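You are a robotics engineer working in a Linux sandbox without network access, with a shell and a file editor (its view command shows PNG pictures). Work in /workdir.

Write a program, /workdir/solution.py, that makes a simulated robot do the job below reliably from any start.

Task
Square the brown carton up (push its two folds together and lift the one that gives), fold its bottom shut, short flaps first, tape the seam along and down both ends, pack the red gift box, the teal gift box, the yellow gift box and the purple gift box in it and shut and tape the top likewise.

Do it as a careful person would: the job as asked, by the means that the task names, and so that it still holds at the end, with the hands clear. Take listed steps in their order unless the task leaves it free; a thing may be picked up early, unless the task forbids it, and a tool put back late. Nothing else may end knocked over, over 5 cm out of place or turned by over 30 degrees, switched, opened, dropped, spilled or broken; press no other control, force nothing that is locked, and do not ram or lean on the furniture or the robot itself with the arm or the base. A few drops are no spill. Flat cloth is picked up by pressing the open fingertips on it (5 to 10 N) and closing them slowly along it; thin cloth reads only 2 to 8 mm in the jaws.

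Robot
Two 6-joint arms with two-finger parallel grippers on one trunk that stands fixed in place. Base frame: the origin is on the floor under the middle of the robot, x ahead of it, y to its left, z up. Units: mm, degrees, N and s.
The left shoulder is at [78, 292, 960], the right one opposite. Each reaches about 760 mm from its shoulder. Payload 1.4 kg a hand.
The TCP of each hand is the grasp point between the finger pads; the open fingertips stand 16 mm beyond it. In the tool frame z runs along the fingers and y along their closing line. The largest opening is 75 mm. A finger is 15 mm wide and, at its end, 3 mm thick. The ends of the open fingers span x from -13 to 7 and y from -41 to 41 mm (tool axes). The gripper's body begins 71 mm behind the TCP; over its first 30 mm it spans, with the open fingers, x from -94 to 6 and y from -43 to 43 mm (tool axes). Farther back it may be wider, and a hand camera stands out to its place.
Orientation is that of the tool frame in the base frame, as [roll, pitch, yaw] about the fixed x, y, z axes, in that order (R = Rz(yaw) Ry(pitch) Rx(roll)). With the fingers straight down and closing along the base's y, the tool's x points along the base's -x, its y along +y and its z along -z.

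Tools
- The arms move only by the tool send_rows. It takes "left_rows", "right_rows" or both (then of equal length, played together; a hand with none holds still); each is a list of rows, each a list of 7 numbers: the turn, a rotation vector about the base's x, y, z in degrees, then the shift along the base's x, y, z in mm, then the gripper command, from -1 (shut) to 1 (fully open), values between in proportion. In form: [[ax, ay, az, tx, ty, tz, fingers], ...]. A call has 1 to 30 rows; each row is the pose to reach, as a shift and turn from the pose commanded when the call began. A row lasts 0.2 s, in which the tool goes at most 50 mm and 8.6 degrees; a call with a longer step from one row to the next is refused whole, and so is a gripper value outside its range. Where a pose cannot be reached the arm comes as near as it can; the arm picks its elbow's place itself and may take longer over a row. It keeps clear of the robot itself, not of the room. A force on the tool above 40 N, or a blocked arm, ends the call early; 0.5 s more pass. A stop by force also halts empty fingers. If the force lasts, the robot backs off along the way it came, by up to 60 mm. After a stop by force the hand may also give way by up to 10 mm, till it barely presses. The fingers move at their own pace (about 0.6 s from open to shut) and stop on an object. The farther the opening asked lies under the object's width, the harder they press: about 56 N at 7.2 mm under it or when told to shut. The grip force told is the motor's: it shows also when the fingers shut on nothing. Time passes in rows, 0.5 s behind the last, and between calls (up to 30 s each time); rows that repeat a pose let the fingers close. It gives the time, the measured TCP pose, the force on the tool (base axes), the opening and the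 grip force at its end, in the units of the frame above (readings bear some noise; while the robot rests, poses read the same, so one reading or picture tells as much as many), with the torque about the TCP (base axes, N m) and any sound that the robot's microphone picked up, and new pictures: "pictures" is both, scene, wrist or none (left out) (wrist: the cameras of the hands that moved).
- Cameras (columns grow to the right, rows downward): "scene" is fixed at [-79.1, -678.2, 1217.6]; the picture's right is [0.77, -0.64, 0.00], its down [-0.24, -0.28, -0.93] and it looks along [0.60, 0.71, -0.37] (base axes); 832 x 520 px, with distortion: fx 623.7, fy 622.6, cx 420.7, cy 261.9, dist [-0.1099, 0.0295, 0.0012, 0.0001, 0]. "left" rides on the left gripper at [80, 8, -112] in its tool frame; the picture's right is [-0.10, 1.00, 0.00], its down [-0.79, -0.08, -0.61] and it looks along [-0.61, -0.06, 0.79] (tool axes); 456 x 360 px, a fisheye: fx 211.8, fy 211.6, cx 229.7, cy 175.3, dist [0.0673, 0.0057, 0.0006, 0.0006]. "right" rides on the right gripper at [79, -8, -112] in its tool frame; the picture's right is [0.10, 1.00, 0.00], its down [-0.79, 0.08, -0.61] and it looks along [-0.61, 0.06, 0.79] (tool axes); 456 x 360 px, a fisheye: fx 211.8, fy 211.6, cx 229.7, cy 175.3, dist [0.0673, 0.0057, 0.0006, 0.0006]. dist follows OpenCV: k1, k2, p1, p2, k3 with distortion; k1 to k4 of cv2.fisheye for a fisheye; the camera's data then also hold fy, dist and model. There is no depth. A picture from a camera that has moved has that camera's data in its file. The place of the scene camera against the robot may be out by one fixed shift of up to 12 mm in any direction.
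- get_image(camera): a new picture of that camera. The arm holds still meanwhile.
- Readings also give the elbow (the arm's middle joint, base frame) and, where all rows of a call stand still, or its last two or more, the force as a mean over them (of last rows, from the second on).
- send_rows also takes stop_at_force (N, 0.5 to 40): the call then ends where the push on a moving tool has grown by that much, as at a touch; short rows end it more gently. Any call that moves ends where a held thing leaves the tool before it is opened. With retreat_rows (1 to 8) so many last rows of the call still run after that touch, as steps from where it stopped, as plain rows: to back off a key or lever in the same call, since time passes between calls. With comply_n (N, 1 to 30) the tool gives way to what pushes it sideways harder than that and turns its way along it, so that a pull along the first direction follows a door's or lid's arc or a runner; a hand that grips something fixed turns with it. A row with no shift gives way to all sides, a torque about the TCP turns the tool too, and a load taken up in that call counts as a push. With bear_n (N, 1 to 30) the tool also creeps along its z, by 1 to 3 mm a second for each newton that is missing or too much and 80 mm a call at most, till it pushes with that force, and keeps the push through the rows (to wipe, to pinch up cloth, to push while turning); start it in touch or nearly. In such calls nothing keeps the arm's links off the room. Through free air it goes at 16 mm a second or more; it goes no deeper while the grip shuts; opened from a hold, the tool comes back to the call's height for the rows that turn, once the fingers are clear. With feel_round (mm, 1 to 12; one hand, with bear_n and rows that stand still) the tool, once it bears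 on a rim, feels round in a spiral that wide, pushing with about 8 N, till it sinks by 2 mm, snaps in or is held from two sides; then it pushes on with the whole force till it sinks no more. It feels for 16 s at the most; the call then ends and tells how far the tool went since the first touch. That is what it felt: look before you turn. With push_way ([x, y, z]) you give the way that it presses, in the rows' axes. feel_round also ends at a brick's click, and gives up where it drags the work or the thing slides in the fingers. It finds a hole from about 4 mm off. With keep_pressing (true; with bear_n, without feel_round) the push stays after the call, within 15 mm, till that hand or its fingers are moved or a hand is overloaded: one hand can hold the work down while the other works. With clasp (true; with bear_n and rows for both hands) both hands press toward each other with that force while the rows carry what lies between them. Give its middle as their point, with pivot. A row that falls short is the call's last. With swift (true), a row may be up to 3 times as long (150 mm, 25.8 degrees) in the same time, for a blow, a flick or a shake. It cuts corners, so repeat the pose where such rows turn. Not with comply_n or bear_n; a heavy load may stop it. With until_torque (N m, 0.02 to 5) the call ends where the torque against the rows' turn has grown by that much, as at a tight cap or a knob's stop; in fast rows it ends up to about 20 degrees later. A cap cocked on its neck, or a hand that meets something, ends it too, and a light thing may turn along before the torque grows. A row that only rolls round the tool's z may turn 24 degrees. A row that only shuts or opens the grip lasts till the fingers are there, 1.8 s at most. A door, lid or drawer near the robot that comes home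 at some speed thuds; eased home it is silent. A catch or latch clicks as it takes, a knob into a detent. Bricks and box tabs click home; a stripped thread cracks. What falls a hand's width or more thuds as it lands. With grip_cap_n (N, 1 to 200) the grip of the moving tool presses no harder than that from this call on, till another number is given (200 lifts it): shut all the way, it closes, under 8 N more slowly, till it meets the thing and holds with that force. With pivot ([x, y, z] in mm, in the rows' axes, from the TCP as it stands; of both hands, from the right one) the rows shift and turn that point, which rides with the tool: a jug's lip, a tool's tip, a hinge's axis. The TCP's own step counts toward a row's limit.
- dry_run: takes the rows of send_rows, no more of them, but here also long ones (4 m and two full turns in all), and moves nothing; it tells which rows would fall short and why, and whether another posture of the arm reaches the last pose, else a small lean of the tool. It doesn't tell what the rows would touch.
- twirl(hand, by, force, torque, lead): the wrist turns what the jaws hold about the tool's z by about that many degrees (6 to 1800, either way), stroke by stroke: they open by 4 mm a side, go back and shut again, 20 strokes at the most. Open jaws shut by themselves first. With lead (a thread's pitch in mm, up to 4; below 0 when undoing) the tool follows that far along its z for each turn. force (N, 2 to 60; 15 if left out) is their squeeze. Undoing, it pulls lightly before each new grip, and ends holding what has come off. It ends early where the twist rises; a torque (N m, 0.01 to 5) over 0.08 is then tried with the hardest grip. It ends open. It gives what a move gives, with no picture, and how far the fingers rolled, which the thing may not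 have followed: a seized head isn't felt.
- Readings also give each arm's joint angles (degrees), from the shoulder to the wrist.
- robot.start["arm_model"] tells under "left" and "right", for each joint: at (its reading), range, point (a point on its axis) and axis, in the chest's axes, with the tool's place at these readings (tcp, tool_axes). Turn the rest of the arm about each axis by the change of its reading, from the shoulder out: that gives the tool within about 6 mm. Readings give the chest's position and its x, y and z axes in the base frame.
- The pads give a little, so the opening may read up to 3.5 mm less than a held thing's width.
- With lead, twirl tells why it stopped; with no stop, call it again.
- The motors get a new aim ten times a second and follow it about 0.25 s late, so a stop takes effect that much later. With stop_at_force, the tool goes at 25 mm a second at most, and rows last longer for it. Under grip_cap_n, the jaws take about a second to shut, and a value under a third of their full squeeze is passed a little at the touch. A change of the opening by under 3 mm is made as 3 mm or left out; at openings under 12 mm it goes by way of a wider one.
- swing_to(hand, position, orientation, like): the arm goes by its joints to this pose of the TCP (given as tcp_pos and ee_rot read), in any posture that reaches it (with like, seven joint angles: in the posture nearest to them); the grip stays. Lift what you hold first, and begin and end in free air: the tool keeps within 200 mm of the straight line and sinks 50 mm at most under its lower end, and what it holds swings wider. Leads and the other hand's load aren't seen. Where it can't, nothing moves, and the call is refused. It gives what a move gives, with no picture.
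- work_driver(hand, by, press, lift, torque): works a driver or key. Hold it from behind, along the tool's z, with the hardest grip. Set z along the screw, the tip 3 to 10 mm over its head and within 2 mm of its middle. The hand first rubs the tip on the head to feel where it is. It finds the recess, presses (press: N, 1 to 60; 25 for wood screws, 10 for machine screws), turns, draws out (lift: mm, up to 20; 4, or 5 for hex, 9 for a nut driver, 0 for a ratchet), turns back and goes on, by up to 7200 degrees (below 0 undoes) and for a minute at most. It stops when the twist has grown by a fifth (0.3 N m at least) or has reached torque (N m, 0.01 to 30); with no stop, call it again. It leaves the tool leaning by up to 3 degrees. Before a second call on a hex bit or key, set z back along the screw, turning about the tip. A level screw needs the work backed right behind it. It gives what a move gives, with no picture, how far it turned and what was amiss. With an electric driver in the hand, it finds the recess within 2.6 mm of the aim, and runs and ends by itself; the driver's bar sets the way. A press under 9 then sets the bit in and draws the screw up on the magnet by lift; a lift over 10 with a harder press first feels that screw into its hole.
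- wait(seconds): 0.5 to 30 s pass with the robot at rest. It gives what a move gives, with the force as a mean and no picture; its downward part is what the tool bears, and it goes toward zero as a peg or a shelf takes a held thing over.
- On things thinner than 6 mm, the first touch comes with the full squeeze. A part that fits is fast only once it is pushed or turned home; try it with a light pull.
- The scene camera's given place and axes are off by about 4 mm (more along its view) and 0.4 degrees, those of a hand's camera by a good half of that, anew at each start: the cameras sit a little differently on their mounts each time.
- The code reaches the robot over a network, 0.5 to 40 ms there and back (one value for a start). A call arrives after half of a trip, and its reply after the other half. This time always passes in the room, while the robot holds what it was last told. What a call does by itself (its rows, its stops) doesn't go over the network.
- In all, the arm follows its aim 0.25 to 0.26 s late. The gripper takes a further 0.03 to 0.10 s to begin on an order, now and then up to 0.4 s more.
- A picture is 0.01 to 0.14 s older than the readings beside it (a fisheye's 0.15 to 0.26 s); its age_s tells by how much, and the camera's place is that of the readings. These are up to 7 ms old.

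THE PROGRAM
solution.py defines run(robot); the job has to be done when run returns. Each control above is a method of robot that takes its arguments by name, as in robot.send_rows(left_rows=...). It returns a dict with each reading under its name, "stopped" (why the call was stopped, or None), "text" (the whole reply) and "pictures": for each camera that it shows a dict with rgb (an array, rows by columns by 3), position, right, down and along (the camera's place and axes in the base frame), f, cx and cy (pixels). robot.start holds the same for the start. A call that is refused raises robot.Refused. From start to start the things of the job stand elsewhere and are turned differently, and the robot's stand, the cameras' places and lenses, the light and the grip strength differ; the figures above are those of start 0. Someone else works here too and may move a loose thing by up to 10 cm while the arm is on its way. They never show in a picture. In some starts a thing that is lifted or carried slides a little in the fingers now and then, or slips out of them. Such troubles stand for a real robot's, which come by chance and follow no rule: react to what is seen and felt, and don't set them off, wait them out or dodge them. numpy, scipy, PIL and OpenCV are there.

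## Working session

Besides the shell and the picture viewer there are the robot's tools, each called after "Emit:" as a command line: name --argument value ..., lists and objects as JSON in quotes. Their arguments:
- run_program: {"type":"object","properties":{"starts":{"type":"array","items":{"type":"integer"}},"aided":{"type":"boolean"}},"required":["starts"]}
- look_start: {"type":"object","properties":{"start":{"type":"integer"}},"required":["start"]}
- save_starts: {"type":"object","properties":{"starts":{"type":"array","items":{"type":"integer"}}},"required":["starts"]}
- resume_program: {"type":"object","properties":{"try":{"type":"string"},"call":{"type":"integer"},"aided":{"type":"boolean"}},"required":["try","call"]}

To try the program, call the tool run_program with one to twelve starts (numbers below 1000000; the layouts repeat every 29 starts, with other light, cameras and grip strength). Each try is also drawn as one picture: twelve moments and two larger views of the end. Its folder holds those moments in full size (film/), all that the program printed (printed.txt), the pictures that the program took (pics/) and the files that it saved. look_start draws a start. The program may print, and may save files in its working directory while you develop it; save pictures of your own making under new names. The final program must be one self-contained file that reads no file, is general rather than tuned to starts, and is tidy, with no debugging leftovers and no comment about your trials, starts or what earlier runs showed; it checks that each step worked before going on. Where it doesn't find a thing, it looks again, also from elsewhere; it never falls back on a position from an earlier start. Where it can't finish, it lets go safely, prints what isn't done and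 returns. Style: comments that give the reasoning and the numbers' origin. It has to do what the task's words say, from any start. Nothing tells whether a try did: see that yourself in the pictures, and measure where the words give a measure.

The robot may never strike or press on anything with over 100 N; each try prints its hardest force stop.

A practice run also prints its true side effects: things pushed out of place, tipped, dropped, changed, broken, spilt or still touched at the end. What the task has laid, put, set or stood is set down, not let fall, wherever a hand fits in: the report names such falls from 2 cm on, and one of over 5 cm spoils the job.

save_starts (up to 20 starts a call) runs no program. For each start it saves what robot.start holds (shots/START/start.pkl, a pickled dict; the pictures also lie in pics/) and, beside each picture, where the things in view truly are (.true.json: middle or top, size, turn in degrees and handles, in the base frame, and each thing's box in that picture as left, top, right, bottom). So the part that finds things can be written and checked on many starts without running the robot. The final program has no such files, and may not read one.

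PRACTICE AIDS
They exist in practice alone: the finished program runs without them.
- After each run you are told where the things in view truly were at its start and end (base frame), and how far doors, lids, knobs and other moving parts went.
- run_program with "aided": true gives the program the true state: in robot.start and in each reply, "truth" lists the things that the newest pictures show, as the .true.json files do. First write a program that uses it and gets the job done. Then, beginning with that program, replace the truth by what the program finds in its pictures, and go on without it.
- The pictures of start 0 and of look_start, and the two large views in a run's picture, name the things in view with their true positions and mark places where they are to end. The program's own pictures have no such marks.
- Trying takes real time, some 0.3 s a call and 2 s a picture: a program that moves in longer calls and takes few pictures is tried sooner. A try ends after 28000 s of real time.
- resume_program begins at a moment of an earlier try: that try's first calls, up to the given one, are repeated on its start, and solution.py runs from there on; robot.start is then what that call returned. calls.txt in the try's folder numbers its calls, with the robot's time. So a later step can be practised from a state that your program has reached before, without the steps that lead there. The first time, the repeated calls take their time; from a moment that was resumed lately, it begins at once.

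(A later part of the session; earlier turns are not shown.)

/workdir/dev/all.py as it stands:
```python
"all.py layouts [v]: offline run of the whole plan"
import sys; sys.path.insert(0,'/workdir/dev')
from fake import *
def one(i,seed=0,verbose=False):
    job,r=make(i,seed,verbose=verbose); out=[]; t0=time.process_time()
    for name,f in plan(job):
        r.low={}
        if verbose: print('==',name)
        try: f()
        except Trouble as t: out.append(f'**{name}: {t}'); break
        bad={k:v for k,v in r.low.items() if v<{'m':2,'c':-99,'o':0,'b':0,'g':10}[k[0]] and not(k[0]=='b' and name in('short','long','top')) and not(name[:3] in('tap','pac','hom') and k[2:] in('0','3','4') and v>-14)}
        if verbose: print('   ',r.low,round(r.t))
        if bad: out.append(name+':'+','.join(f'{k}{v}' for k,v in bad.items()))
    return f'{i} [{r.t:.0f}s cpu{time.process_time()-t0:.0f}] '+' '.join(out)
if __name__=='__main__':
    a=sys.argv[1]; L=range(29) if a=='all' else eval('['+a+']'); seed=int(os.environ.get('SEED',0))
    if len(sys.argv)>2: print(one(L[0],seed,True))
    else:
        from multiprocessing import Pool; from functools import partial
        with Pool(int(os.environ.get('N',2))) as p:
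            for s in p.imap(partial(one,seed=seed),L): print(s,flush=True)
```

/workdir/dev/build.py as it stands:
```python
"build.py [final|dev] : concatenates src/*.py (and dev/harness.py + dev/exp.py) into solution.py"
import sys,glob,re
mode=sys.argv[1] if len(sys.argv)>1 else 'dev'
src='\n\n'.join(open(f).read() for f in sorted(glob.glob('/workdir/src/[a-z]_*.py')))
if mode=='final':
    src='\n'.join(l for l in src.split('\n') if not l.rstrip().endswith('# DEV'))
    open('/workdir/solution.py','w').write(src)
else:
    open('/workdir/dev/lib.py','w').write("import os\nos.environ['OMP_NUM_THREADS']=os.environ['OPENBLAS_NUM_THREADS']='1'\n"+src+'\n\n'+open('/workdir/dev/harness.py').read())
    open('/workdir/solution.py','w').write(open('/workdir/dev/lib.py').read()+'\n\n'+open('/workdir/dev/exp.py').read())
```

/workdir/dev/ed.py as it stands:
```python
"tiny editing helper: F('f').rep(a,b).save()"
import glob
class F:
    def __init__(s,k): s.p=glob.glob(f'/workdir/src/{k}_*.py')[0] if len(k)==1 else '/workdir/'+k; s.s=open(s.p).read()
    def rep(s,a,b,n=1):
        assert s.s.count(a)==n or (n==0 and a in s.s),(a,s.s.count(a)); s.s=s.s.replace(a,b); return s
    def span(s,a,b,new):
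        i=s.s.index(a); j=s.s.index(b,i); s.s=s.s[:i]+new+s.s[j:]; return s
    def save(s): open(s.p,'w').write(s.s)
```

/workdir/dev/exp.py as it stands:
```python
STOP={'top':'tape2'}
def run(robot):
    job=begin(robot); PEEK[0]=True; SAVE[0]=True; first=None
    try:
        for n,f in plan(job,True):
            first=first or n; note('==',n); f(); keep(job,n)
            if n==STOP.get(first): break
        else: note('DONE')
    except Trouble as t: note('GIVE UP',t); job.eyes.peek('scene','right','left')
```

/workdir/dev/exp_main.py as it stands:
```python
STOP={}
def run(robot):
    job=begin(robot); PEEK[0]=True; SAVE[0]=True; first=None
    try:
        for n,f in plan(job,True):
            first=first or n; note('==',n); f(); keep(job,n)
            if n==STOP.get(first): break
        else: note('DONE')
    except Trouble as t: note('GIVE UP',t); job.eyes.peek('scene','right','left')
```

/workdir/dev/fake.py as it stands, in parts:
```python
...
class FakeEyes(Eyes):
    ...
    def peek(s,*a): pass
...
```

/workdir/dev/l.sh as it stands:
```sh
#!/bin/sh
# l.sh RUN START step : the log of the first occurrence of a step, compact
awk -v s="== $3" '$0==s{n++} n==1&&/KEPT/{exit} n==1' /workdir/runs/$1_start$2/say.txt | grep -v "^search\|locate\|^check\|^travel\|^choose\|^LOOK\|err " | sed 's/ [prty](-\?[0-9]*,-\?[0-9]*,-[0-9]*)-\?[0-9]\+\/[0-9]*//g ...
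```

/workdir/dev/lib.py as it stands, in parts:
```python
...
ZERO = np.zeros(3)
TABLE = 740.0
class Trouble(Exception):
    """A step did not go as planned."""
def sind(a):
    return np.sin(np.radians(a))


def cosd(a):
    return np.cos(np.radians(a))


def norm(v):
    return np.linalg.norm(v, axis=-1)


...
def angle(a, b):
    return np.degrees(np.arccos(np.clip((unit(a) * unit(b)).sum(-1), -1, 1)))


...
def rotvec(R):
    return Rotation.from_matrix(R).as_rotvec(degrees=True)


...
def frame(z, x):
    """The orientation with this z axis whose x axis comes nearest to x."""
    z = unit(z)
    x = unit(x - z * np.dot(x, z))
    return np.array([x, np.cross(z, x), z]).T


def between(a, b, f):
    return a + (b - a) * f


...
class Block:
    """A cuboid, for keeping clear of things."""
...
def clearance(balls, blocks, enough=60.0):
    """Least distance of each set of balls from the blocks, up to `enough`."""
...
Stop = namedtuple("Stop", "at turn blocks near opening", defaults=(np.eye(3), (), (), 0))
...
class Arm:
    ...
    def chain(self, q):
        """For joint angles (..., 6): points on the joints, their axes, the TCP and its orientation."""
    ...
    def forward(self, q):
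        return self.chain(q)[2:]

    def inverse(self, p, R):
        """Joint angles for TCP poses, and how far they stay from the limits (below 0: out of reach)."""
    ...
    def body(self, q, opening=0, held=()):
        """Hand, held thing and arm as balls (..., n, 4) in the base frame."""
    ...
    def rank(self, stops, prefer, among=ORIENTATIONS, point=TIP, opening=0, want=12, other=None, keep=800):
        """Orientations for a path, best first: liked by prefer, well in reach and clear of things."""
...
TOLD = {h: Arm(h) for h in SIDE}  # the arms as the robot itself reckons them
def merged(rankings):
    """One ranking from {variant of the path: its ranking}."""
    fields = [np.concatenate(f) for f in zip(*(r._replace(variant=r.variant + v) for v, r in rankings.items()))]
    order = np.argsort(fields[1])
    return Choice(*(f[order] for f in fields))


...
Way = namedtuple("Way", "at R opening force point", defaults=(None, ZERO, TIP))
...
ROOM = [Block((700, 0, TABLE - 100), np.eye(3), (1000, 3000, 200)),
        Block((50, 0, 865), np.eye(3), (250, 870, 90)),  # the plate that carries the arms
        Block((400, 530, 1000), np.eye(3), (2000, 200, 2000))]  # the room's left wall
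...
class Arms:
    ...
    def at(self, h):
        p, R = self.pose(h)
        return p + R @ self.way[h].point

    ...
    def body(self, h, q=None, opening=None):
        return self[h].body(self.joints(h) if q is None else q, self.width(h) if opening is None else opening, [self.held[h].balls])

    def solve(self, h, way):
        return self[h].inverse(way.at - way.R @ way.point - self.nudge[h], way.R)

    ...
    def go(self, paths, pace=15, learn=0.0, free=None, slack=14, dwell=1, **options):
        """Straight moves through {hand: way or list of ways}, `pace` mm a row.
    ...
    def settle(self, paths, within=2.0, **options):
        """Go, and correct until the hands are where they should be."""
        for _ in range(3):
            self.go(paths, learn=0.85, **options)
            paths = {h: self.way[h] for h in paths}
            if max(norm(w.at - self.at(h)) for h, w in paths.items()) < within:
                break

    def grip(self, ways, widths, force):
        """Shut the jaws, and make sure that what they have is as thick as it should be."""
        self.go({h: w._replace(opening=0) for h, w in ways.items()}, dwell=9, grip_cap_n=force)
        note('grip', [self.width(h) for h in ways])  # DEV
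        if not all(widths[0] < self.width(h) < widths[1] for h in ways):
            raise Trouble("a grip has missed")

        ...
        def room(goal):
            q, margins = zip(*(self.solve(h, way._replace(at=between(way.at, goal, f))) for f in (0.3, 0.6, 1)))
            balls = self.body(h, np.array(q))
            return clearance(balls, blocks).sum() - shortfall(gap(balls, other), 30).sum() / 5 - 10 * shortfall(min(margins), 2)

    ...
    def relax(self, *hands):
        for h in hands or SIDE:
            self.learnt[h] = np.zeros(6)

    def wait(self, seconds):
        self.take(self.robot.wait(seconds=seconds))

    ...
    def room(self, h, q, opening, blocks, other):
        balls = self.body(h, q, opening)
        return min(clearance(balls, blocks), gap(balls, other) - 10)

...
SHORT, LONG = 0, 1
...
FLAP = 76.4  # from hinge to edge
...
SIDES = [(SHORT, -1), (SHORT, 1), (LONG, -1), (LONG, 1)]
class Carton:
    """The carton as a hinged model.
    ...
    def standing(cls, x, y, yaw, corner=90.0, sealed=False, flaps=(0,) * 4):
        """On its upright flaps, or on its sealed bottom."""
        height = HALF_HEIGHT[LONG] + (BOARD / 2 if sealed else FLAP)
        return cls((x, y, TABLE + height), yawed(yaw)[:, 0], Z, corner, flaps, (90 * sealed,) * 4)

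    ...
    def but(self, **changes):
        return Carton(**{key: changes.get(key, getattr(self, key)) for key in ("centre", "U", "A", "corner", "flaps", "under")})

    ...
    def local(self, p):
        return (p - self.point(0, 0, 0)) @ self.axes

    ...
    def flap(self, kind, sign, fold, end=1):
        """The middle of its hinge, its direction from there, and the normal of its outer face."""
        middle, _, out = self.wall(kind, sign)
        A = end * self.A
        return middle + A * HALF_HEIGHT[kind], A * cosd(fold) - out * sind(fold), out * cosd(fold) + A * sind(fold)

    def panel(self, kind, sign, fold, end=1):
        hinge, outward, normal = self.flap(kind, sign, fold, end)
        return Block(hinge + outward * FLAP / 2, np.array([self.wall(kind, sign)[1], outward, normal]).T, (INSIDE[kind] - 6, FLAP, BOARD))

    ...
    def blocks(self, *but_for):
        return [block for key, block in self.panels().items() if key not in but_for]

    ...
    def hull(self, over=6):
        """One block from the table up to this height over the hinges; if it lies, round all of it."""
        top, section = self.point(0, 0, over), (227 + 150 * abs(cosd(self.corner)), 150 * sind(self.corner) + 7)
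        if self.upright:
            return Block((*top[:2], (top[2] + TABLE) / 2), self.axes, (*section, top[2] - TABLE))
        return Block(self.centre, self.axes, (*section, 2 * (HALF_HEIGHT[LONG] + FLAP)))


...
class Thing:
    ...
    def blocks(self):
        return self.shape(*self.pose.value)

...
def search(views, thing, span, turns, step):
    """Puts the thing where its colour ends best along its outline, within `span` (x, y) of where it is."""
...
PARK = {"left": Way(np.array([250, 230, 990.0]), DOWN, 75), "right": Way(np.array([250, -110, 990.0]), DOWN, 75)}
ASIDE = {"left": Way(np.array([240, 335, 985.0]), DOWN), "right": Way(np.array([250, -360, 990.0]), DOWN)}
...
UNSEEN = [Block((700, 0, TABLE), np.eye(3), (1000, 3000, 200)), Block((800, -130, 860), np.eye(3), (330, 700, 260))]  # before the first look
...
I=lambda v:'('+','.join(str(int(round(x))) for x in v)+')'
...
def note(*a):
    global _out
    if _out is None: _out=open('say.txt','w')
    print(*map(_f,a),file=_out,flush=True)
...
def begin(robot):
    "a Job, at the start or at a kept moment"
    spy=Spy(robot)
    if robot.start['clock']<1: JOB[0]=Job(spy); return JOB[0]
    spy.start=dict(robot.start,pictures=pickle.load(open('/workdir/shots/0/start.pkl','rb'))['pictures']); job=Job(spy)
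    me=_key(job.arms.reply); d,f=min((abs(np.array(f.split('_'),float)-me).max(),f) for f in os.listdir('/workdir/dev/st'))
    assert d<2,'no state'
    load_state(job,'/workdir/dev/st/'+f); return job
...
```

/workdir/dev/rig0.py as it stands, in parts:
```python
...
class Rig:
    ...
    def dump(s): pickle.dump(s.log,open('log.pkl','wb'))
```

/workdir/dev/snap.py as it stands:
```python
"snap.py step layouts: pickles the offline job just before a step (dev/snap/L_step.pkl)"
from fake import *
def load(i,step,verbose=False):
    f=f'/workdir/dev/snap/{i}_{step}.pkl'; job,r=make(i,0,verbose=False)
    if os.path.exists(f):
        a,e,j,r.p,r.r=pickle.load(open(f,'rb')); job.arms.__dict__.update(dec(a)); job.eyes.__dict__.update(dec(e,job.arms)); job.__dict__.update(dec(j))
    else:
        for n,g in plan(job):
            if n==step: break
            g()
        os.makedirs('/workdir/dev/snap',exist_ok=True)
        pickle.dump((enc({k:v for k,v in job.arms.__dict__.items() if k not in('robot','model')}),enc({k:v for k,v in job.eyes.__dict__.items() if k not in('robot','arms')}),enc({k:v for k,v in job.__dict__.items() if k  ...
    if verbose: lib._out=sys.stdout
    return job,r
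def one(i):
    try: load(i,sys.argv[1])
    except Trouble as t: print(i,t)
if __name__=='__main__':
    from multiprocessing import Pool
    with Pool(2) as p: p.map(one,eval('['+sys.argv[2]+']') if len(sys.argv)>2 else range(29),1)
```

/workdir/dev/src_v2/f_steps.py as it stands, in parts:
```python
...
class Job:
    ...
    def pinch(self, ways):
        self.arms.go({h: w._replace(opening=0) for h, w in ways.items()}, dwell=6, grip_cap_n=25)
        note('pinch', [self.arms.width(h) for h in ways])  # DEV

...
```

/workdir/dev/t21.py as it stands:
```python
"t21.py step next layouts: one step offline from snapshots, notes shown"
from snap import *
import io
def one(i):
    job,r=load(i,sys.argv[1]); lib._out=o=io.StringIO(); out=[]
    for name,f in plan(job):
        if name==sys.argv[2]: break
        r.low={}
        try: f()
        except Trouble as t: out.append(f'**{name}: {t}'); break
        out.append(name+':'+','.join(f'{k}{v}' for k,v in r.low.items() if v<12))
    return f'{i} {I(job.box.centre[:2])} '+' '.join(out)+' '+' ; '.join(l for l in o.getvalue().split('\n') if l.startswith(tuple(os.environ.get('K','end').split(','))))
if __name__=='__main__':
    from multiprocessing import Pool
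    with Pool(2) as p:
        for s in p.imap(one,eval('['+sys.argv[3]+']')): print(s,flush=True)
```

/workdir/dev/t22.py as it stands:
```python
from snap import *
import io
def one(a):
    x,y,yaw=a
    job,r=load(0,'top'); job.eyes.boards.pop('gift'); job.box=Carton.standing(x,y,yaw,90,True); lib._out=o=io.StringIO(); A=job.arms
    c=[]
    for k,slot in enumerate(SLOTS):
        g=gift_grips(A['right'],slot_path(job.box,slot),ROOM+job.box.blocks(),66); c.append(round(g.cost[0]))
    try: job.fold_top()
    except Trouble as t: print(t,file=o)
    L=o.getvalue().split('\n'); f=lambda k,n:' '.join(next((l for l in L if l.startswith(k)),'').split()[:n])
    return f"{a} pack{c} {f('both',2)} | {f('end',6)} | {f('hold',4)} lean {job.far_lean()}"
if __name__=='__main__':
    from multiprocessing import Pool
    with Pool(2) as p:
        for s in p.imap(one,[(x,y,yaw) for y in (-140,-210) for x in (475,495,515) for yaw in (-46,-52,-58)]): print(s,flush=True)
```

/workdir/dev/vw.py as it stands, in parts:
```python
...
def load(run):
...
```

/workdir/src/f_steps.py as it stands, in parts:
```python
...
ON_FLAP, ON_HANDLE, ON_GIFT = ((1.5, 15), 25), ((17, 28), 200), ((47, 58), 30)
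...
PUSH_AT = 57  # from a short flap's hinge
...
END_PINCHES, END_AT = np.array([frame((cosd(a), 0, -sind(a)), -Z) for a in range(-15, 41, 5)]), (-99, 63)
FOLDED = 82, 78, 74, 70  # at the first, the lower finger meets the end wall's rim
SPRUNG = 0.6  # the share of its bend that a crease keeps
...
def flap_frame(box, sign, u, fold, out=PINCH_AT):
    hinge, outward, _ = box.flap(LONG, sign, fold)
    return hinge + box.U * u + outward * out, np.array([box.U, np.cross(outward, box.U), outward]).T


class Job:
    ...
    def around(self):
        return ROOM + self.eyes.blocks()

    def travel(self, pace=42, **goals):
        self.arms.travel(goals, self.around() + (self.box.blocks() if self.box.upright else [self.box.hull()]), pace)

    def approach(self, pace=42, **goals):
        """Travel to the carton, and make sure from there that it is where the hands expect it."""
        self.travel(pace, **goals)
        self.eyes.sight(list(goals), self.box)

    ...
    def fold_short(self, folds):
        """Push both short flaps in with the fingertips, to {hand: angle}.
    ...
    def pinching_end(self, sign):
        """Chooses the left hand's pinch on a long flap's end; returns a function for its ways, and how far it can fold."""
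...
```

View /workdir/dev/z.png

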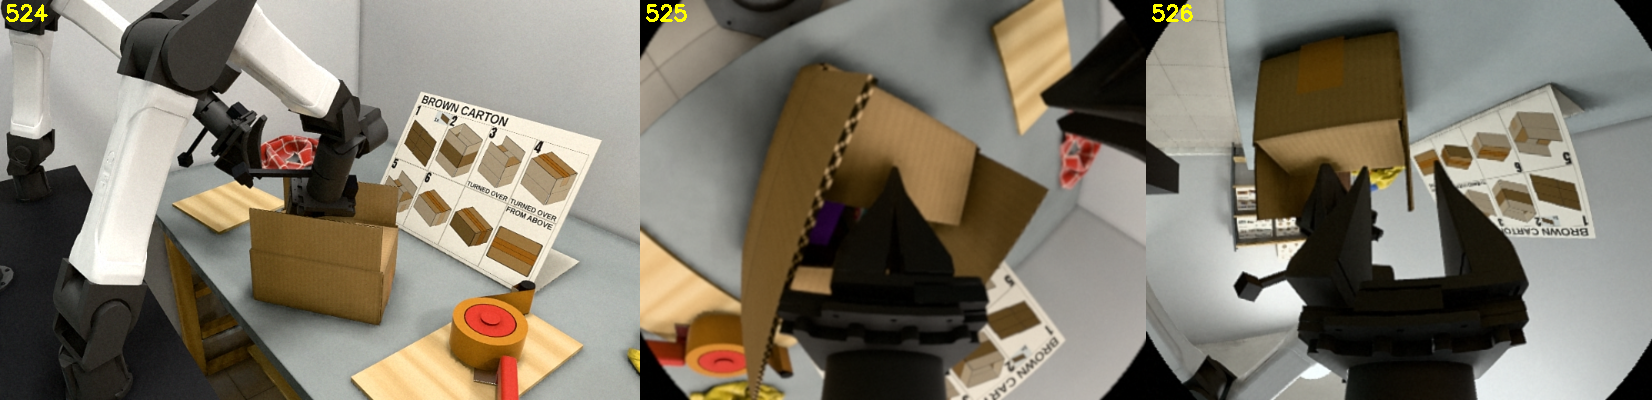

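```bash
cd /workdir/dev; cat exp_self.py; cat t16.py | head -30; cp exp.py exp_main.py
```

```text
def run(robot):
    job=begin(robot); A=job.arms; rng=np.random.default_rng(int(abs(robot.start['right_tcp_pos'][0])*10)); B=ROOM+UNSEEN; out=[]
    A.travel({'left':ASIDE['left']._replace(opening=0),'right':PARK['right']._replace(opening=0)},B)
    def rand(h):
        while True:
            R=ORIENTATIONS[rng.integers(len(ORIENTATIONS))]; p=rng.uniform([330,-260,900],[560,-20,1060]); q,m=TOLD[h].inverse(p,R)
            if m>10 and clearance(TOLD[h].body(q),B)>30: return q
    for n in range(40):
        qr=rand('right')
        try: A.travel({'right':Way(*A['right'].forward(qr),0,point=ZERO)},B)
        except Trouble: continue
        qr=A.sent['right']; br=TOLD['right'].body(qr); a=A.sent['left']; k=0
        for _ in range(200):
            path=np.linspace(a,rand('left'),200); bl=TOLD['left'].body(path); g=gap(bl,br)
            if g.min()>-8 or g[0]<80 or clearance(bl,ROOM).min()<20: continue
            i,j=np.argmax(g<62),np.argmax(g<-8)
            qs=np.vstack([np.linspace(a,path[i],9)[1:],np.linspace(path[i],path[j],23)[1:]])
            (p0,R0),(p,R)=TOLD['left'].forward(a),TOLD['left'].forward(qs)
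            try: r=robot.dry_run(left_rows=np.c_[rotvec(R@R0.T),p-p0,-np.ones(30)].tolist())
            except robot.Refused as e: note('refused',str(e)[:100]); continue
            out.append((qr,A.reading('right'),qs,r['text'])); k+=1
            if k==12: break
        pickle.dump(out,open('self.pkl','wb'))
from fake import *
import re
D=sum((pickle.load(open(f'/workdir/runs/{r}_start0/self.pkl','rb')) for r in('083','084')),[])
HIT=[];FREE=[]
for qr,rr,qs,t in D:
    m=re.search(r'row (\d+): the arm would meet the other arm; short by ([\d.]+) mm',t)
    if m and int(m[1])>8: k=int(m[1]); HIT.append((qs[k-1],qr)); FREE.append((qs[k-2],qr))
    elif 'every row' in t: FREE+= [(qs[-1],qr),(qs[-4],qr)]
HIT,FREE=np.array(HIT),np.array(FREE)
def body(h,q,P):
    A=TOLD[h]; points,axes,p,R=A.chain(q); _,root,elbow,wrist,last,_=np.moveaxis(points,-2,0); pitch=axes[...,1,:]
    hand=A.body(q)[:,:-9]
    along=unit(wrist-elbow); up=np.cross(along,pitch)
    w,rw,e,re_,rm,rf,k0,k1,rk=P
    knee=elbow+k0*up+k1*along
    c=[(last+wrist)/2,wrist+w*pitch,wrist-w*pitch,elbow+e*pitch,elbow-e*pitch,knee]+[wrist+f*(knee-wrist) for f in(.2,.4,.6,.8)]+[elbow+f*(root-elbow) for f in(.25,.5)]
    r=[rm,rw,rw,re_,re_,rk]+[rf]*4+[38,38]
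    return np.concatenate([hand,np.concatenate([np.stack(c,1),np.broadcast_to(np.array(r)[:,None],(len(q),len(r),1))],-1)],1)
def gaps(S,P):
    a,b=body('left',S[:,0],P),body('right',S[:,1],P); a,b=a.astype(np.float32),b.astype(np.float32)
    f=lambda a,b:(norm(a[:,:,None,:3]-b[:,None,:,:3])-a[:,:,None,3]-b[:,None,:,3]).min((1,2))
    return np.minimum(f(a[:,-12:],b),f(a,b[:,-12:]))
if __name__=='__main__':
    old=lambda S:np.array([gap(TOLD['left'].body(a),TOLD['right'].body(b)) for a,b in S])
    rest=lambda S:np.array([gap(TOLD['left'].body(a)[:-9],TOLD['right'].body(b)[:-9]) for a,b in S])
    H=HIT[rest(HIT)>14]; Fr=FREE[rest(FREE)>5]; print(len(H),len(Fr),'old',np.percentile(old(H),[50,75,90,97,100]),np.percentile(old(Fr),[0,10,25,50]))
    P0=np.array([12,38,12,42,38,34,45,60,40.])
    r=least_squares(lambda P:np.r_[2.5*np.maximum(gaps(H,P),0),np.minimum(gaps(Fr,P),0),(P-P0)/10],P0,loss='soft_l1',f_scale=6,diff_step=.02,max_nfev=15); print(r.x)
    print('new',np.percentile(gaps(H,r.x),[50,75,90,97,100]),np.percentile(gaps(Fr,r.x),[0,10,25,50]))
```

```bash
cd /workdir/dev; cat > exp_plate.py <<'E'
def run(robot):
    job=begin(robot); A=job.arms; rng=np.random.default_rng(1); B=ROOM+UNSEEN; out=[]
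    A.travel({'right':ASIDE['right']._replace(opening=0),'left':PARK['left']._replace(opening=4)},B)
    a0=A.sent['left']; p0,R0=TOLD['left'].forward(a0)
    for y,yaw,a,fold,sealed in product((-130,-200),(-48,-56,-64),(10,20,30),(66,74,82),(True,False)):
        G=frame((cosd(a),0,-sind(a)),-Z); P=[]
        for x in np.linspace(560,392,25):
            p,F=flap_frame(Carton.standing(x,y,yaw,90,sealed),1,-99,fold,63); P.append(p)
        q,m=TOLD['left'].inverse(np.array(P),np.array([F@G]*25)); qs=np.vstack([np.linspace(a0,q[0],6)[1:],q]); p,R=TOLD['left'].forward(qs)
        try: r=robot.dry_run(left_rows=np.c_[rotvec(R@R0.T),p-p0,-np.ones(30)*.9].tolist())
        except robot.Refused as e: note('refused',str(e)[:100]); continue
        out.append(((y,yaw,a,fold,sealed),qs,m,r['text']))
    pickle.dump(out,open('plate.pkl','wb'))
E
cp exp_plate.py exp.py; python3 build.py; cp exp_main.py exp.py
```

```text
(no output)
```

Emit:
run_program --starts '[0]' --aided true

```text
start 0: the program ran to its end; ended at 5 s after 109 calls; force stops 0; side effects: none; picture: runs/088_start0/film.png
truly, at the start (base frame, mm): red gift box middle [521.0, 204.0, 786.0], turned 103.0 degrees; brown carton inside top [415.0, -45.0, 818.0], turned -75.0 degrees; teal gift box middle [503.0, 303.0, 786.0], turned 96.0 degrees; yellow gift box middle [422.0, 186.0, 786.0], turned 98.0 degrees; purple gift box middle [404.0, 284.0, 786.0], turned 105.0 degrees; brown carton left bottom flap middle [366.0, -21.0, 748.0], turned to 0.0 degrees (shut 90.0, open 0.0); brown carton front bottom flap middle [372.0, -56.0, 742.0], turned to 0.0 degrees (shut 90.0, open 0.0); brown carton left wall middle [448.0, 1.0, 748.0], turned to 2.0 degrees (shut 90.0,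 open 0.0); gift board middle [463.0, 244.0, 744.0], turned 100.0 degrees; brown carton back bottom flap middle [411.0, -201.0, 751.0], turned to 0.0 degrees (shut 90.0, open 0.0); brown carton left top flap middle [530.0, 23.0, 748.0], turned to 0.0 degrees (shut 90.0, open 0.0); brown carton right bottom flap middle [424.0, -234.0, 744.0], turned to -0.0 degrees (shut 90.0, open 0.0); brown carton front top flap middle [543.0, -10.0, 742.0], turned to 0.0 degrees (shut 90.0, open 0.0); brown carton back wall middle [497.0, -178.0, 751.0], turned to 178.0 degrees (shut 90.0, open 0.0); brown carton right wall middle [506.0, -212.0, 744.0], turned to 2.0 degrees (shut 90.0, open 0.0); brown carton back top flap middle [583.0, -154.0, 751.0], turned to 0.0 degrees (shut 90.0, open 0.0)
truly, at the end (base frame, mm): red gift box middle [521.0, 204.0, 786.0], turned 103.0 degrees; brown carton inside top [415.0, -45.0, 818.0], turned -75.0 degrees; teal gift box middle [503.0, 303.0, 786.0], turned 96.0 degrees; yellow gift box middle [422.0, 186.0, 786.0], turned 98.0 degrees; purple gift box middle [404.0, 284.0, 786.0], turned 105.0 degrees; gift board middle [463.0, 244.0, 744.0], turned 100.0 degrees; brown carton right bottom flap middle [424.0, -234.0, 744.0], turned to -0.0 degrees (shut 90.0, open 0.0); brown carton back bottom flap middle [411.0, -201.0, 751.0], turned to 0.0 degrees (shut 90.0, open 0.0); brown carton left bottom flap middle [366.0, -21.0, 748.0], turned to 0.0 degrees (shut 90.0, open 0.0); red tape gun middle [525.0, -437.0, 777.0], turned -1.0 degrees; tape board middle [526.0, -443.0, 744.0], turned -91.0 degrees; brown carton right wall middle [506.0, -212.0, 744.0], turned to 2.0 degrees (shut 90.0, open 0.0); brown carton left wall middle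 [448.0, 1.0, 748.0], turned to 2.0 degrees (shut 90.0, open 0.0); brown carton back wall middle [497.0, -178.0, 751.0], turned to 178.0 degrees (shut 90.0, open 0.0); brown carton front bottom flap middle [372.0, -56.0, 742.0], turned to 0.0 degrees (shut 90.0, open 0.0); brown carton left top flap middle [530.0, 23.0, 748.0], turned to 0.0 degrees (shut 90.0, open 0.0)
truly, parts that move: brown carton left bottom flap turns from 90 (shut) to 0 (open) degrees: 0 at the start, 0 to 0 on the way, 0 at the end; brown carton front bottom flap turns from 90 (shut) to 0 (open) degrees: 0 at the start, 0 to 0 on the way, 0 at the end; brown carton left wall turns from 90 (shut) to 0 (open) degrees: 2 at the start, 2 to 2 on the way, 2 at the end; brown carton back bottom flap turns from 90 (shut) to 0 (open) degrees: 0 at the start, 0 to 0 on the way, 0 at the end; brown carton left top flap turns from 90 (shut) to 0 (open) degrees: 0 at the start, 0 to 0 on the way, 0 at the end; brown carton right bottom flap turns from 90 (shut) to 0 (open) degrees: -0 at the start, -0 to -0 on the way, -0 at the end; brown carton front top flap turns from 90 (shut) to 0 (open) degrees: 0 at the start, 0 to 0 on the way, 0 at the end; brown carton back wall turns from 90 (shut) to 0 (open) degrees: 178 at the start, 178 to 178 on the way, 178 at the end
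```

```bash
cd /workdir/dev; cat > t23.py <<'E'
from fake import *
import re
D=pickle.load(open('/workdir/runs/088_start0/plate.pkl','rb')); A=TOLD['left']; rows=[]
print(D[0][3][:300])
for key,qs,m,t in D:
    k=re.search(r'row (\d+): ([^;]*);',t)
    if not k: b=A.body(qs[-1]); rows.append((key,'free',round(clearance(b,ROOM[1:2])))); continue
    i=int(k[1])-1; b=A.body(qs[i]); c=[clearance(b[j:j+1],ROOM[1:2]) for j in range(len(b))]; P=A.chain(qs[i])[0]
    rows.append((key,k[2][-14:],i,round(min(c)),np.argmin(c)-len(b),I(P[3]),round(m[max(i-5,0)])))
print(len(D))
for r in rows:
    if r[1]!='free' and 'body' in r[1]: print(*r) if r[0][3]==74 else 0
print(Counter(r[1] for r in rows),'free min',sorted(r[2] for r in rows if r[1]=='free')[:15],'hit',sorted(r[3] for r in rows if 'body' in r[1]))
E
python3 t23.py
```

```text
left hand would fall short: row 26, 27, 28, 29, 30 (row 26: joint 4 at its end (1 is at the shoulder); short by 8.0 mm and 1.0 degrees; no clear posture reaches the last pose from here; it does with the tool turned by [8.0, 11.0, -6.0] degrees about the base axes)
108
(-130, -48, 20, 74, True) e robot's body 22 -39 -9 (188,61,896) 4
(-130, -56, 20, 74, True) e robot's body 25 -43 -9 (184,89,895) -2
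(-200, -48, 10, 74, True) e robot's body 22 -29 -9 (198,20,885) 7
(-200, -48, 20, 74, True) e robot's body 23 -40 -9 (187,-6,897) 16
(-200, -56, 10, 74, True) e robot's body 25 -29 -9 (198,47,884) 2
(-200, -56, 20, 74, True) e robot's body 26 -43 -9 (184,23,896) 10
(-200, -64, 20, 74, True) e robot's body 28 -37 -9 (190,47,895) 6
Counter({'free': 73, "e robot's body": 19, ' the shoulder)': 16}) free min [-56, -54, -54, -54, -53, -50, -48, -42, -41, -41, -40, -40, -34, -28, -27] hit [-58, -43, -43, -40, -39, -37, -29, -29, -27, -27, -26, -25, -25, -25, -25, -23, -23, -20, -19]
```

```bash
cd /workdir/dev; cat > e1.py <<'E'
from ed import F
F('b').rep('''ROOM = [Block((700, 0, TABLE - 100), np.eye(3), (1000, 3000, 200)),
        Block((50, 0, 865), np.eye(3), (250, 870, 90)),  # the plate that carries the arms
''','''PLATE = Block((50, 0, 865), np.eye(3), (250, 870, 90))  # it carries the arms
ROOM = [Block((700, 0, TABLE - 100), np.eye(3), (1000, 3000, 200)), PLATE,
''').save()
f=F('f')
f.span('    def pinching_end(self, sign):','    # -------- taping','''    def pinching_end(self, sign):
        """Chooses the left hand's pinch on a long flap's end; returns a function for its ways, and how far it can fold."""
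        box, first = self.box, self.box.flaps[SIDES.index((LONG, sign))]
        plate = Block(PLATE.centre, PLATE.axes, 2 * PLATE.half - 30)  # dry_run lets the wrist come nearer to it than to the other arm
        beside = [b for b in self.around() if b is not PLATE] + [plate, box.panel(LONG, -sign, box.flaps[SIDES.index((LONG, -sign))])]
        others = beside + box.blocks((1, LONG, sign))
        place = lambda fold, out: flap_frame(box, sign, END_AT[0] - out, fold, END_AT[1])

        def ranking(most):
            moments = (first, 55, 40), (first, 0, 40), (25, 0, 4), (SPRUNG * most, 0, 26), (SPRUNG * most, 45, 26), (most - 12, 0, 4), (most, 0, 4)
            stops = [Stop(*place(fold, out), beside if fold > 55 else others, others, opening) for fold, out, opening in moments]
            return self.arms["left"].rank(stops, lambda G: (G[..., 2, 2] + 0.3) ** 2 * 20 + (FOLDED[0] - most) / 2, END_PINCHES, ZERO, want=16)

        best = merged({most: ranking(most) for most in FOLDED})
        note('end', sign, best.cost[0], best.room[0], best.variant[0], np.degrees(np.arcsin(-best.R[0][2, 2])))  # DEV
        if best.room[0] < -3:
            raise Trouble("the left hand finds no room at the flap's end")

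        def way(fold=first, out=0, opening=None, press=0):
            p, F = place(fold, out)
            return Way(p, F @ best.R[0], opening, -press * Z, ZERO)

        return way, best.variant[0]

    def roll_in(self, sign, way, most, midway=None):
        """Pinch a long flap's left end and roll it in; midway() is called when it keeps the short flaps down.

        A push on the flap would slide the light carton: so the hand bends the crease by turning,
        and presses only down, which keeps the carton from tipping."""
        arms, box, k = self.arms, self.box, SIDES.index((LONG, sign))
        folded = lambda fold: box.but(flaps=(90, 90, *box.flaps[2:k], fold, *box.flaps[k + 1:]))
        arms.settle({"left": way(out=40)})
        arms.go({"left": way()}, pace=10, learn=0.6)
        self.maybe += [box, folded(25)]
        arms.grip({"left": way()}, ON_FLAP[0], 200)
        for folds in (box.flaps[k], 20, LOCKING), np.linspace(LOCKING, most, 5):
            arms.go({"left": [way(max(fold, box.flaps[k]), press=5) for fold in folds]}, pace=8)
            self.eyes.peek()  # DEV
            if norm(arms.at("left") - arms.way["left"].at) > 20:
                raise Trouble("a long flap is stuck")
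            midway = midway and midway()
        arms.wait(9)
        arms.go({"left": [way(fold) for fold in np.linspace(most, SPRUNG * most, 4)]}, pace=10)
        arms.go({"left": way(SPRUNG * most, opening=26)}, dwell=3)
        arms.go({"left": way(SPRUNG * most, out=45)})
        self.box = folded(SPRUNG * most)

    def fold_long(self, sign):
        way, most = self.pinching_end(sign)
        self.travel(right=ASIDE["right"])
        self.approach(left=way(out=55, opening=40))
        self.roll_in(sign, way, most)

    def fold_bottom_short(self):
        """Bent in by 145 degrees, the short flaps spring back to level."""
        self.fold_short({"left": 145, "right": 145})

    def fold_top(self):
        """The gifts stop the left flap just past level, so the right hand holds it down until the far flap is over it."""
        if self.box.flaps[0] < 45 or self.box.flaps[1] < 75:
            self.fold_short({"left": 97, "right": 145})
        arms, box, (pinch, most) = self.arms, self.box, self.pinching_end(1)
        passing = np.concatenate([arms.body("left", arms.solve("left", pinch(fold))[0], opening) for fold, opening in ((0, 40), (LOCKING, 4))])
        others, swept = self.around() + box.blocks((1, SHORT, -1)), [box.panel(LONG, 1, LOCKING * f) for f in (0.4, 0.7, 1)]

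        def place(n, fold, out):
            hinge, outward, normal = box.flap(SHORT, -1, fold)
            return hinge + PUSH_AT * outward + out * normal + n * box.N, normal

        def ranking(n):
            stops = [Stop(place(n, fold, out)[0], blocks=others + swept * (fold > 90), near=[box.panel(SHORT, -1, fold)]) for fold, out in ((55, 30), (55, 4), (99, 4), (99, 45))]
            return arms["right"].rank(stops, lambda G: angle(G[..., 2], -Z) ** 2 / 200, other=passing, want=18)

        best = merged({n: ranking(n) for n in (-24, -12, 0)})
        note('hold', best.cost[0], best.room[0], best.variant[0], (box.axes.T @ best.R[0]).T[[0, 2]].round(2).tolist())  # DEV

        def hold(fold, out=2, effort=0):
            p, normal = place(best.variant[0], fold, out)
            return Way(p, best.R[0], 0, -effort * normal)

        def let_off():
            arms.relax("right")
            arms.go({"right": [hold(90), hold(90, 90)]})
            arms.travel({"right": ASIDE["right"]}, self.around() + [box.hull(FLAP)])

        self.maybe += [box]
        self.approach(right=hold(box.flaps[0], 30), left=pinch(out=55, opening=40))
        arms.go({"right": hold(box.flaps[0], 18)}, learn=0.8)
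        arms.go({"right": [hold(between(box.flaps[0], 94, f), effort=5 * f) for f in (0, 0.3, 0.6, 1)]}, pace=8, learn=0.6, free={"right": Z})
        self.eyes.peek()  # DEV
        if box.local(arms.at("right"))[2] > 12:
            raise Trouble("a short flap is stuck")
        self.roll_in(1, pinch, most, let_off)

''')
f.rep("SPRUNG = 0.6","LOCKING = 36  # from here on, a long flap keeps the short ones down\nSPRUNG = 0.6")
f.save()
E
python3 e1.py; python3 build.py; sed -i 's/for x in (475,495,515) for yaw in (-46,-52,-58)/for x in (465,480,495) for yaw in (-48,-55)/; s/f(.hold.,4)/f("hold",12)/' t22.py; sed -i "s/{f(\"hold\",12)}/{f('hold',12)}/" t22.py; python3 t22.py
```

```text
(465, -140, -48) pack[2, 3, 2, 0] both [3.79 | end 1 35.1 1.1 70.0 20.0 | hold 14.8 8.5 -24.0 [[0.01 -0.93 -0.37] [-0.27 0.36 -0.89]] lean 56
(465, -140, -55) pack[3, 2, 2, 0] both [2.88 | end 1 21.5 4.3 70.0 20.0 | hold 15.7 8.4 -12.0 [[0.08 -0.89 -0.44] [-0.26 0.41 -0.88]] lean 58
(480, -140, -48) pack[3, 4, 2, 0] both [3.79 | end 1 11.5 3.4 70.0 15.0 | hold 9.8 11.3 -12.0 [[-0.03 -0.9 -0.44] [-0.2 0.44 -0.88]] lean 58
(480, -140, -55) pack[3, 3, 2, 0] both [2.88 | end 1 20.2 5.8 70.0 20.0 | hold 15.7 8.4 -12.0 [[0.08 -0.89 -0.44] [-0.26 0.41 -0.88]] lean 58
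(495, -140, -48) pack[3, 5, 3, 1] both [3.79 | end 1 9.7 4.9 70.0 15.0 | hold 9.8 11.3 -12.0 [[-0.03 -0.9 -0.44] [-0.2 0.44 -0.88]] lean 58
(495, -140, -55) pack[4, 5, 2, 1] both [2.88 | end 1 11.9 2.9 70.0 15.0 | hold 15.4 8.5 -12.0 [[0.08 -0.89 -0.44] [-0.26 0.41 -0.88]] lean 58
(465, -210, -48) pack[2, 11, 2, 0] both [4.98 | end 1 12.4 3.7 70.0 5.0 | hold 12.2 9.5 -12.0 [[-0.07 -0.91 -0.4] [-0.13 0.41 -0.9]] lean 56
(465, -210, -55) pack[2, 4, 2, 0] both [2.89 | end 1 5.5 5.2 78.0 15.0 | hold 16.5 7.8 -24.0 [[0.12 -0.92 -0.37] [-0.31 0.32 -0.89]] lean 58
(480, -210, -48) pack[2, 41, 2, 1] both [4.9 | end 1 2.0 7.1 82.0 15.0 | hold 13.6 8.9 -12.0 [[-0.07 -0.91 -0.4] [-0.13 0.41 -0.9]] lean 58
(480, -210, -55) pack[2, 5, 2, 0] both [2.88 | end 1 4.3 6.6 78.0 15.0 | hold 15.5 8.3 -12.0 [[-0.2 -0.88 -0.43] [-0.1 0.45 -0.89]] lean 58
(495, -210, -48) pack[3, 41, 2, 1] both [4.82 | end 1 1.2 8.4 82.0 15.0 | hold 13.6 8.9 -12.0 [[-0.07 -0.91 -0.4] [-0.13 0.41 -0.9]] lean 58
(495, -210, -55) pack[3, 5, 2, 0] both [3.41 | end 1 3.1 5.6 82.0 15.0 | hold 15.4 8.5 -12.0 [[0.08 -0.89 -0.44] [-0.26 0.41 -0.88]] lean 58
```

```bash
cd /workdir/dev; python3 - <<'E'
from ed import F
F('f').rep("END_PINCHES, ZERO, want=16)","END_PINCHES, ZERO, want=12)").rep("(-99, 63)","(-102, 63)").rep("(495, -55) if sealed","(490, -54) if sealed").save()
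E
sed -i "s/^STOP=.*/STOP={'top':'toplong'}/" exp.py; python3 build.py
```

```text
(no output)
```

Emit:
resume_program --try "085_start116" --call 499 --aided true

```text
start 116: the program ran to its end; ended at 963 s after 62 calls; force stops 0; side effects: none; picture: runs/089_start116/film.png
truly, at the start (base frame, mm): brown carton middle [458.0, -33.0, 742.0], turned -75.0 degrees; red gift box middle [521.0, 204.0, 786.0], turned 104.0 degrees; brown carton inside top [415.0, -45.0, 818.0], turned -75.0 degrees; teal gift box middle [502.0, 303.0, 786.0], turned 97.0 degrees; yellow gift box middle [422.0, 186.0, 786.0], turned 99.0 degrees; purple gift box middle [404.0, 285.0, 786.0], turned 106.0 degrees; brown carton left bottom flap middle [366.0, -21.0, 748.0], turned to 0.0 degrees (shut 90.0, open 0.0); brown carton front bottom flap middle [372.0, -56.0, 742.0], turned to 0.0 degrees (shut 90.0, open 0.0); gift board middle [462.0, 244.0, 744.0], turned 101.0 degrees; brown carton left wall middle [448.0, 1.0, 748.0], turned to 2.0 degrees (shut 90.0, open 0.0); brown carton back bottom flap middle [411.0, -201.0, 751.0], turned to 0.0 degrees (shut 90.0, open 0.0); brown carton right bottom flap middle [424.0, -234.0, 744.0], turned to -0.0 degrees (shut 90.0, open 0.0); brown carton back wall middle [497.0, -177.0, 751.0], turned to 178.0 degrees (shut 90.0, open 0.0); brown carton left top flap middle [530.0, 23.0, 748.0], turned to 0.0 degrees (shut 90.0, open 0.0); brown carton front top flap middle [543.0, -10.0, 742.0], turned to 0.0 degrees (shut 90.0, open 0.0); brown carton right wall middle [506.0, -212.0, 744.0], turned to 2.0 degrees (shut 90.0, open 0.0)
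truly, at the end (base frame, mm): brown carton middle [528.0, -114.0, 792.0], turned -54.0 degrees; teal gift box middle [496.0, -134.0, 781.0], turned 36.0 degrees; purple gift box middle [435.0, -183.0, 782.0], turned 126.0 degrees; brown carton back top flap middle [426.0, -193.0, 872.0], turned to 39.7 degrees (shut 90.0, open 0.0); brown carton left top flap middle [425.0, -101.0, 841.0], turned to 87.8 degrees (shut 90.0, open 0.0); brown carton left wall middle [401.0, -70.0, 792.0], turned to 88.3 degrees (shut 90.0, open 0.0); brown carton back wall middle [406.0, -208.0, 792.0], turned to 91.7 degrees (shut 90.0, open 0.0); brown carton front top flap middle [508.0, -128.0, 872.0], turned to 39.6 degrees (shut 90.0, open 0.0); brown carton right top flap middle [510.0, -221.0, 839.0], turned to 90.4 degrees (shut 90.0, open 0.0); brown carton back bottom flap middle [437.0, -185.0, 742.0], turned to 90.0 degrees (shut 90.0, open 0.0); gift board middle [462.0, 244.0, 744.0], turned 101.0 degrees; brown carton right wall middle [533.0, -251.0, 792.0], turned to 88.3 degrees (shut 90.0, open 0.0)
truly, parts that move: brown carton left bottom flap turns from 90 (shut) to 0 (open) degrees: 0 at the start, 0 to 89.8 on the way, 89.7 at the end; brown carton front bottom flap turns from 90 (shut) to 0 (open) degrees: 0 at the start, 0 to 90.1 on the way, 90 at the end; brown carton left wall turns from 90 (shut) to 0 (open) degrees: 2 at the start, 2 to 88.3 on the way, 88.3 at the end; brown carton back bottom flap turns from 90 (shut) to 0 (open) degrees: 0 at the start, 0 to 90.1 on the way, 90 at the end; brown carton right bottom flap turns from 90 (shut) to 0 (open) degrees: -0 at the start, -0 to 89.9 on the way, 89.7 at the end; brown carton back wall turns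 from 90 (shut) to 0 (open) degrees: 178 at the start, 91.7 to 178 on the way, 91.7 at the end; brown carton left top flap turns from 90 (shut) to 0 (open) degrees: 0 at the start, 0 to 102.1 on the way, 87.8 at the end; brown carton front top flap turns from 90 (shut) to 0 (open) degrees: 0 at the start, -0.1 to 70 on the way, 39.6 at the end
```

```bash
cd /workdir; cat > dev/g.sh <<'E'
#!/bin/sh
# g.sh RUN START from-pattern [lines] [width]
sed -n "/$3/,\$p" /workdir/runs/$1_start$2/say.txt | grep -v "^search\|locate\|^check\|^travel\|^grip\|^choose\|err " | sed 's/ [prty](-\?[0-9]*,-\?[0-9]*,-[0-9]*)-\?[0-9]\+\/[0-9]*//g; s/ [LR]BF=[89][0-9]//g;s/ [BF]BF=90//g; s/ t90//; s/ RW=\(9[0-2]\|8[89]\)//; s/ o0//g' | awk '/^     /{printf " | %s", $0; next} {printf "\n%s", $0}' | sed 's/  */ /g' | cut -c1-${5:-150} | head -${4:-40}
E
chmod +x dev/g.sh; dev/g.sh 089 116 ^end 42
```

```text
end 1 8.8 5.6 70.0 20.0
hold 16.9 7.8 -12.0 [[-0.23 -0.87 -0.43] [-0.08 0.46 -0.89]]
518 872s l(-159,78,70) e(1,2,3) F(0,0,0) o40 r(-76,-10,53) e(1,1,-1) F(0,0,0) 
sight [ 1.1 -1.8 1.3] [ 0.7 -1.1 3. ] 95 158
521 873s l(-158,78,73) e(3,1,6) F(0,0,0) o40 r(-73,-9,48) e(-2,2,4) F(0,1,-2) 
522 876s r(-58,-10,-4) e(-3,0,-2) F(0,0,-6) | (466,-158,792)y-53 LTF=102 RTF=90
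524 877s l(-146,77,67) e(-1,0,0) F(0,0,0) o40 
525 879s l(-106,79,70) e(-1,3,3) F(4,0,-2) o40 
526 882s l(-106,79,69) e(0,2,2) F(4,0,-2) o2 
527 886s l(-104,41,58) e(1,1,3) F(1,1,-6) o2 | (466,-158,792)y-53 FTF=36 LTF=102 RTF=90
529 888s r(-58,-10,86) e(-3,0,-4) F(0,0,2) 
530 893s r(33,-296,153) e(1,2,2) F(0,0,-2) 
531 896s l(-104,17,28) e(1,0,2) F(-1,-1,-5) o2 | (466,-159,792)y-53 FTF=70 LTF=89 RTF=90
533 906s 
534 909s l(-105,34,52) e(0,-1,1) F(1,0,-1) o2 
535 910s l(-104,32,51) e(1,-3,1) F(2,0,-1) o26 
536 912s l(-149,30,46) e(1,-4,-5) F(-2,-1,1) o26 
537 916s l(-439,54,146) e(0,-3,-5) F(0,0,5) o75 r(-166,-149,152) e(2,-1,1) F(0,0,-1) o75 
LOOK 87 [ 467.9 -155.9 -53.2 92.3 90. 89.9 1. 40.3] up
541 919s 
=== KEPT top at call 541
== toplong
end -1 15.3 4.1 70.0 15.0
542 922s r(32,-294,151) e(0,2,1) F(0,0,-1) o75 
543 926s l(-151,-72,69) e(3,3,2) F(-3,0,2) o40 
sight [-1.3 -1.6 2.9] 79 77
545 927s l(-140,-74,66) e(-1,2,-1) F(1,0,0) o40 
546 928s 
547 929s l(-99,-77,70) e(0,-2,3) F(2,0,-1) o40 
548 932s l(-99,-77,68) e(0,-1,1) F(2,0,-1) o2 
549 936s l(-98,-42,59) e(1,-3,4) F(1,-1,-5) o2 | (468,-161,792)y-54 BTF=34 FTF=40 LTF=88 RTF=90
551 940s l(-97,-19,29) e(2,-1,3) F(-1,0,-5) o2 | (468,-160,792)y-53 BTF=69 FTF=40 LTF=88 RTF=90
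553 949s 
554 952s l(-98,-33,52) e(1,1,1) F(1,0,-1) o2 
555 954s l(-98,-33,52) e(1,1,1) F(1,0,-1) o26 
556 955s l(-143,-38,47) e(1,-3,-4) F(-3,1,1) o26 
557 961s l(-439,57,150) e(1,0,-1) F(0,0,1) o74 r(-165,-148,152) e(2,-1,1) F(0,0,-1) o75 
LOOK 86 [ 468.1 -158.1 -54.3 92.2 90. 90. 39.2 40.1] up
561 963s 
=== KEPT toplong at call 561
```

```bash
cd /workdir; grep -n "CUT\|== \|TROUBLE" runs/085_start128/say.txt | head -40 | cut -c1-170 | grep -v KEPT; dev/l.sh 085 128 square 170 | head -12; grep -c . runs/085_start128/calls.txt
```

```text
1:== survey
105:== open
290:== open2
336:== open2
532:== open2
577:== stand
614:== square
618:CUT left hand out of reach, approached as far as the arm can row 22 (row 22: the arm would meet the other arm; short by 18.0 mm and 3.0 degrees)
621:TROUBLE a move was cut short: left hand out of reach, approached as far as the arm can
645:== square
718:== short
811:== long
815:CUT left hand out of reach, approached as far as the arm can row 20 (row 20: the arm would meet the other arm; short by 26.0 mm and 5.0 degrees)
818:TROUBLE a move was cut short: left hand out of reach, approached as far as the arm can
838:== long
842:CUT left hand out of reach, approached as far as the arm can row 21 (row 21: the arm would meet the other arm; short by 24.0 mm and 3.0 degrees)
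845:TROUBLE a move was cut short: left hand out of reach, approached as far as the arm can
865:== long
869:CUT left hand out of reach, approached as far as the arm can row 21 (row 21: the arm would meet the other arm; short by 24.0 mm and 3.0 degrees)
872:TROUBLE a move was cut short: left hand out of reach, approached as far as the arm can
897:== long
901:CUT left hand out of reach, approached as far as the arm can row 19 (row 19: the arm would meet the other arm; short by 25.0 mm and 4.0 degrees)
904:TROUBLE a move was cut short: left hand out of reach, approached as far as the arm can
964:== long
968:CUT left hand out of reach, approached as far as the arm can row 24 (row 24: the arm would meet the other arm; short by 16.0 mm and 4.0 degrees)
971:TROUBLE a move was cut short: left hand out of reach, approached as far as the arm can

== square
both [9.43 0 0 34.66] 5.2 8.6 -40.0 70.0 [[-0.31 0.39 -0.87] [0.54 -0.68 -0.5]] [[-0.51 0.64 -0.57] [0.36 -0.45 -0.82]]
377 718s l(-6,82,114) e(-9,19,5) F(4,-2,-2) o40 r(25,-63,110) e(-1,-1,1) F(0,0,0) o40 
CUT left hand out of reach, approached as far as the arm can row 22 (row 22: the arm would meet the other arm; short by 18.0 mm and 3.0 degrees)
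378 718s l(-5,78,116) e(1,-2,2) F(0,0,0) o40 r(26,-63,110) e(0,0,0) F(0,0,0) o40 
379 719s l(-6,80,111) e(0,0,-3) F(-1,0,0) o40 
TROUBLE a move was cut short: left hand out of reach, approached as far as the arm can | (440,-226,866)y-51 RW=55
383 720s l(-6,80,111) e(0,0,0) F(0,0,0) o40 r(25,-63,110) e(0,0,0) F(0,0,0) o40 
384 721s l(-6,81,135) e(0,1,4) F(0,0,-1) o40 
385 722s r(25,-63,130) e(0,0,0) F(0,0,0) o40 
386 723s 
602
```

```bash
cd /workdir/dev; sed -i "s/^STOP=.*/STOP={}/" exp.py; python3 build.py; rm -rf snap/*; sed -i "s/name in('short','long','top')/name in('short','long','top','long2','toplong')/; s/{'m':2,/{'m':1,/" all.py; timeout 570 python3 all.py 0,1,2,3,4,5,6,7,8,9,10,11,12,13,14,15,16,17,18,19,20,21,22,23,24,25,26,27,28 2>&1 | cut -c1-200
```

```text
0 [964s cpu37] long:ol1-5
1 [934s cpu34] long:ol1-7 tape2:gap7
2 [977s cpu36] long:ol1-7 long2:ol1-2 top:ol1-16
3 [252s cpu12] long:ol1-7 **long2: no free way for the hands
4 [992s cpu35] 
5 [917s cpu31] 
6 [227s cpu11] long:ol1-6 **long2: no free way for the hands
7 [948s cpu35] long:ol1-10
8 [959s cpu33] long:ol1-5
9 [937s cpu33] 
10 [996s cpu37] long:ol1-4
11 [924s cpu32] long:ol1-6
12 [966s cpu38] long:ol1-8
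13 [955s cpu32] long:ol1-11
14 [931s cpu32] long:ol1-5 top:ol1-4
15 [963s cpu36] long:ol1-5 tape2:gap5
16 [938s cpu33] 
17 [965s cpu36] long:ol1-10
18 [988s cpu34] 
19 [987s cpu38] long:ol1-4
20 [954s cpu36] long:ol1-2 back:br-9
21 [966s cpu33] open2:mr-2
22 [963s cpu35] long:ol1-5
23 [968s cpu36] long:ol1-2 long2:ol1-11
24 [265s cpu14] long:ol1-7 **long2: no free way for the hands
25 [949s cpu32] long:ol1-4 top:ol1-5
26 [959s cpu33] 
27 [927s cpu34] long:ol1-8
28 [935s cpu33] long:ol1-3
```

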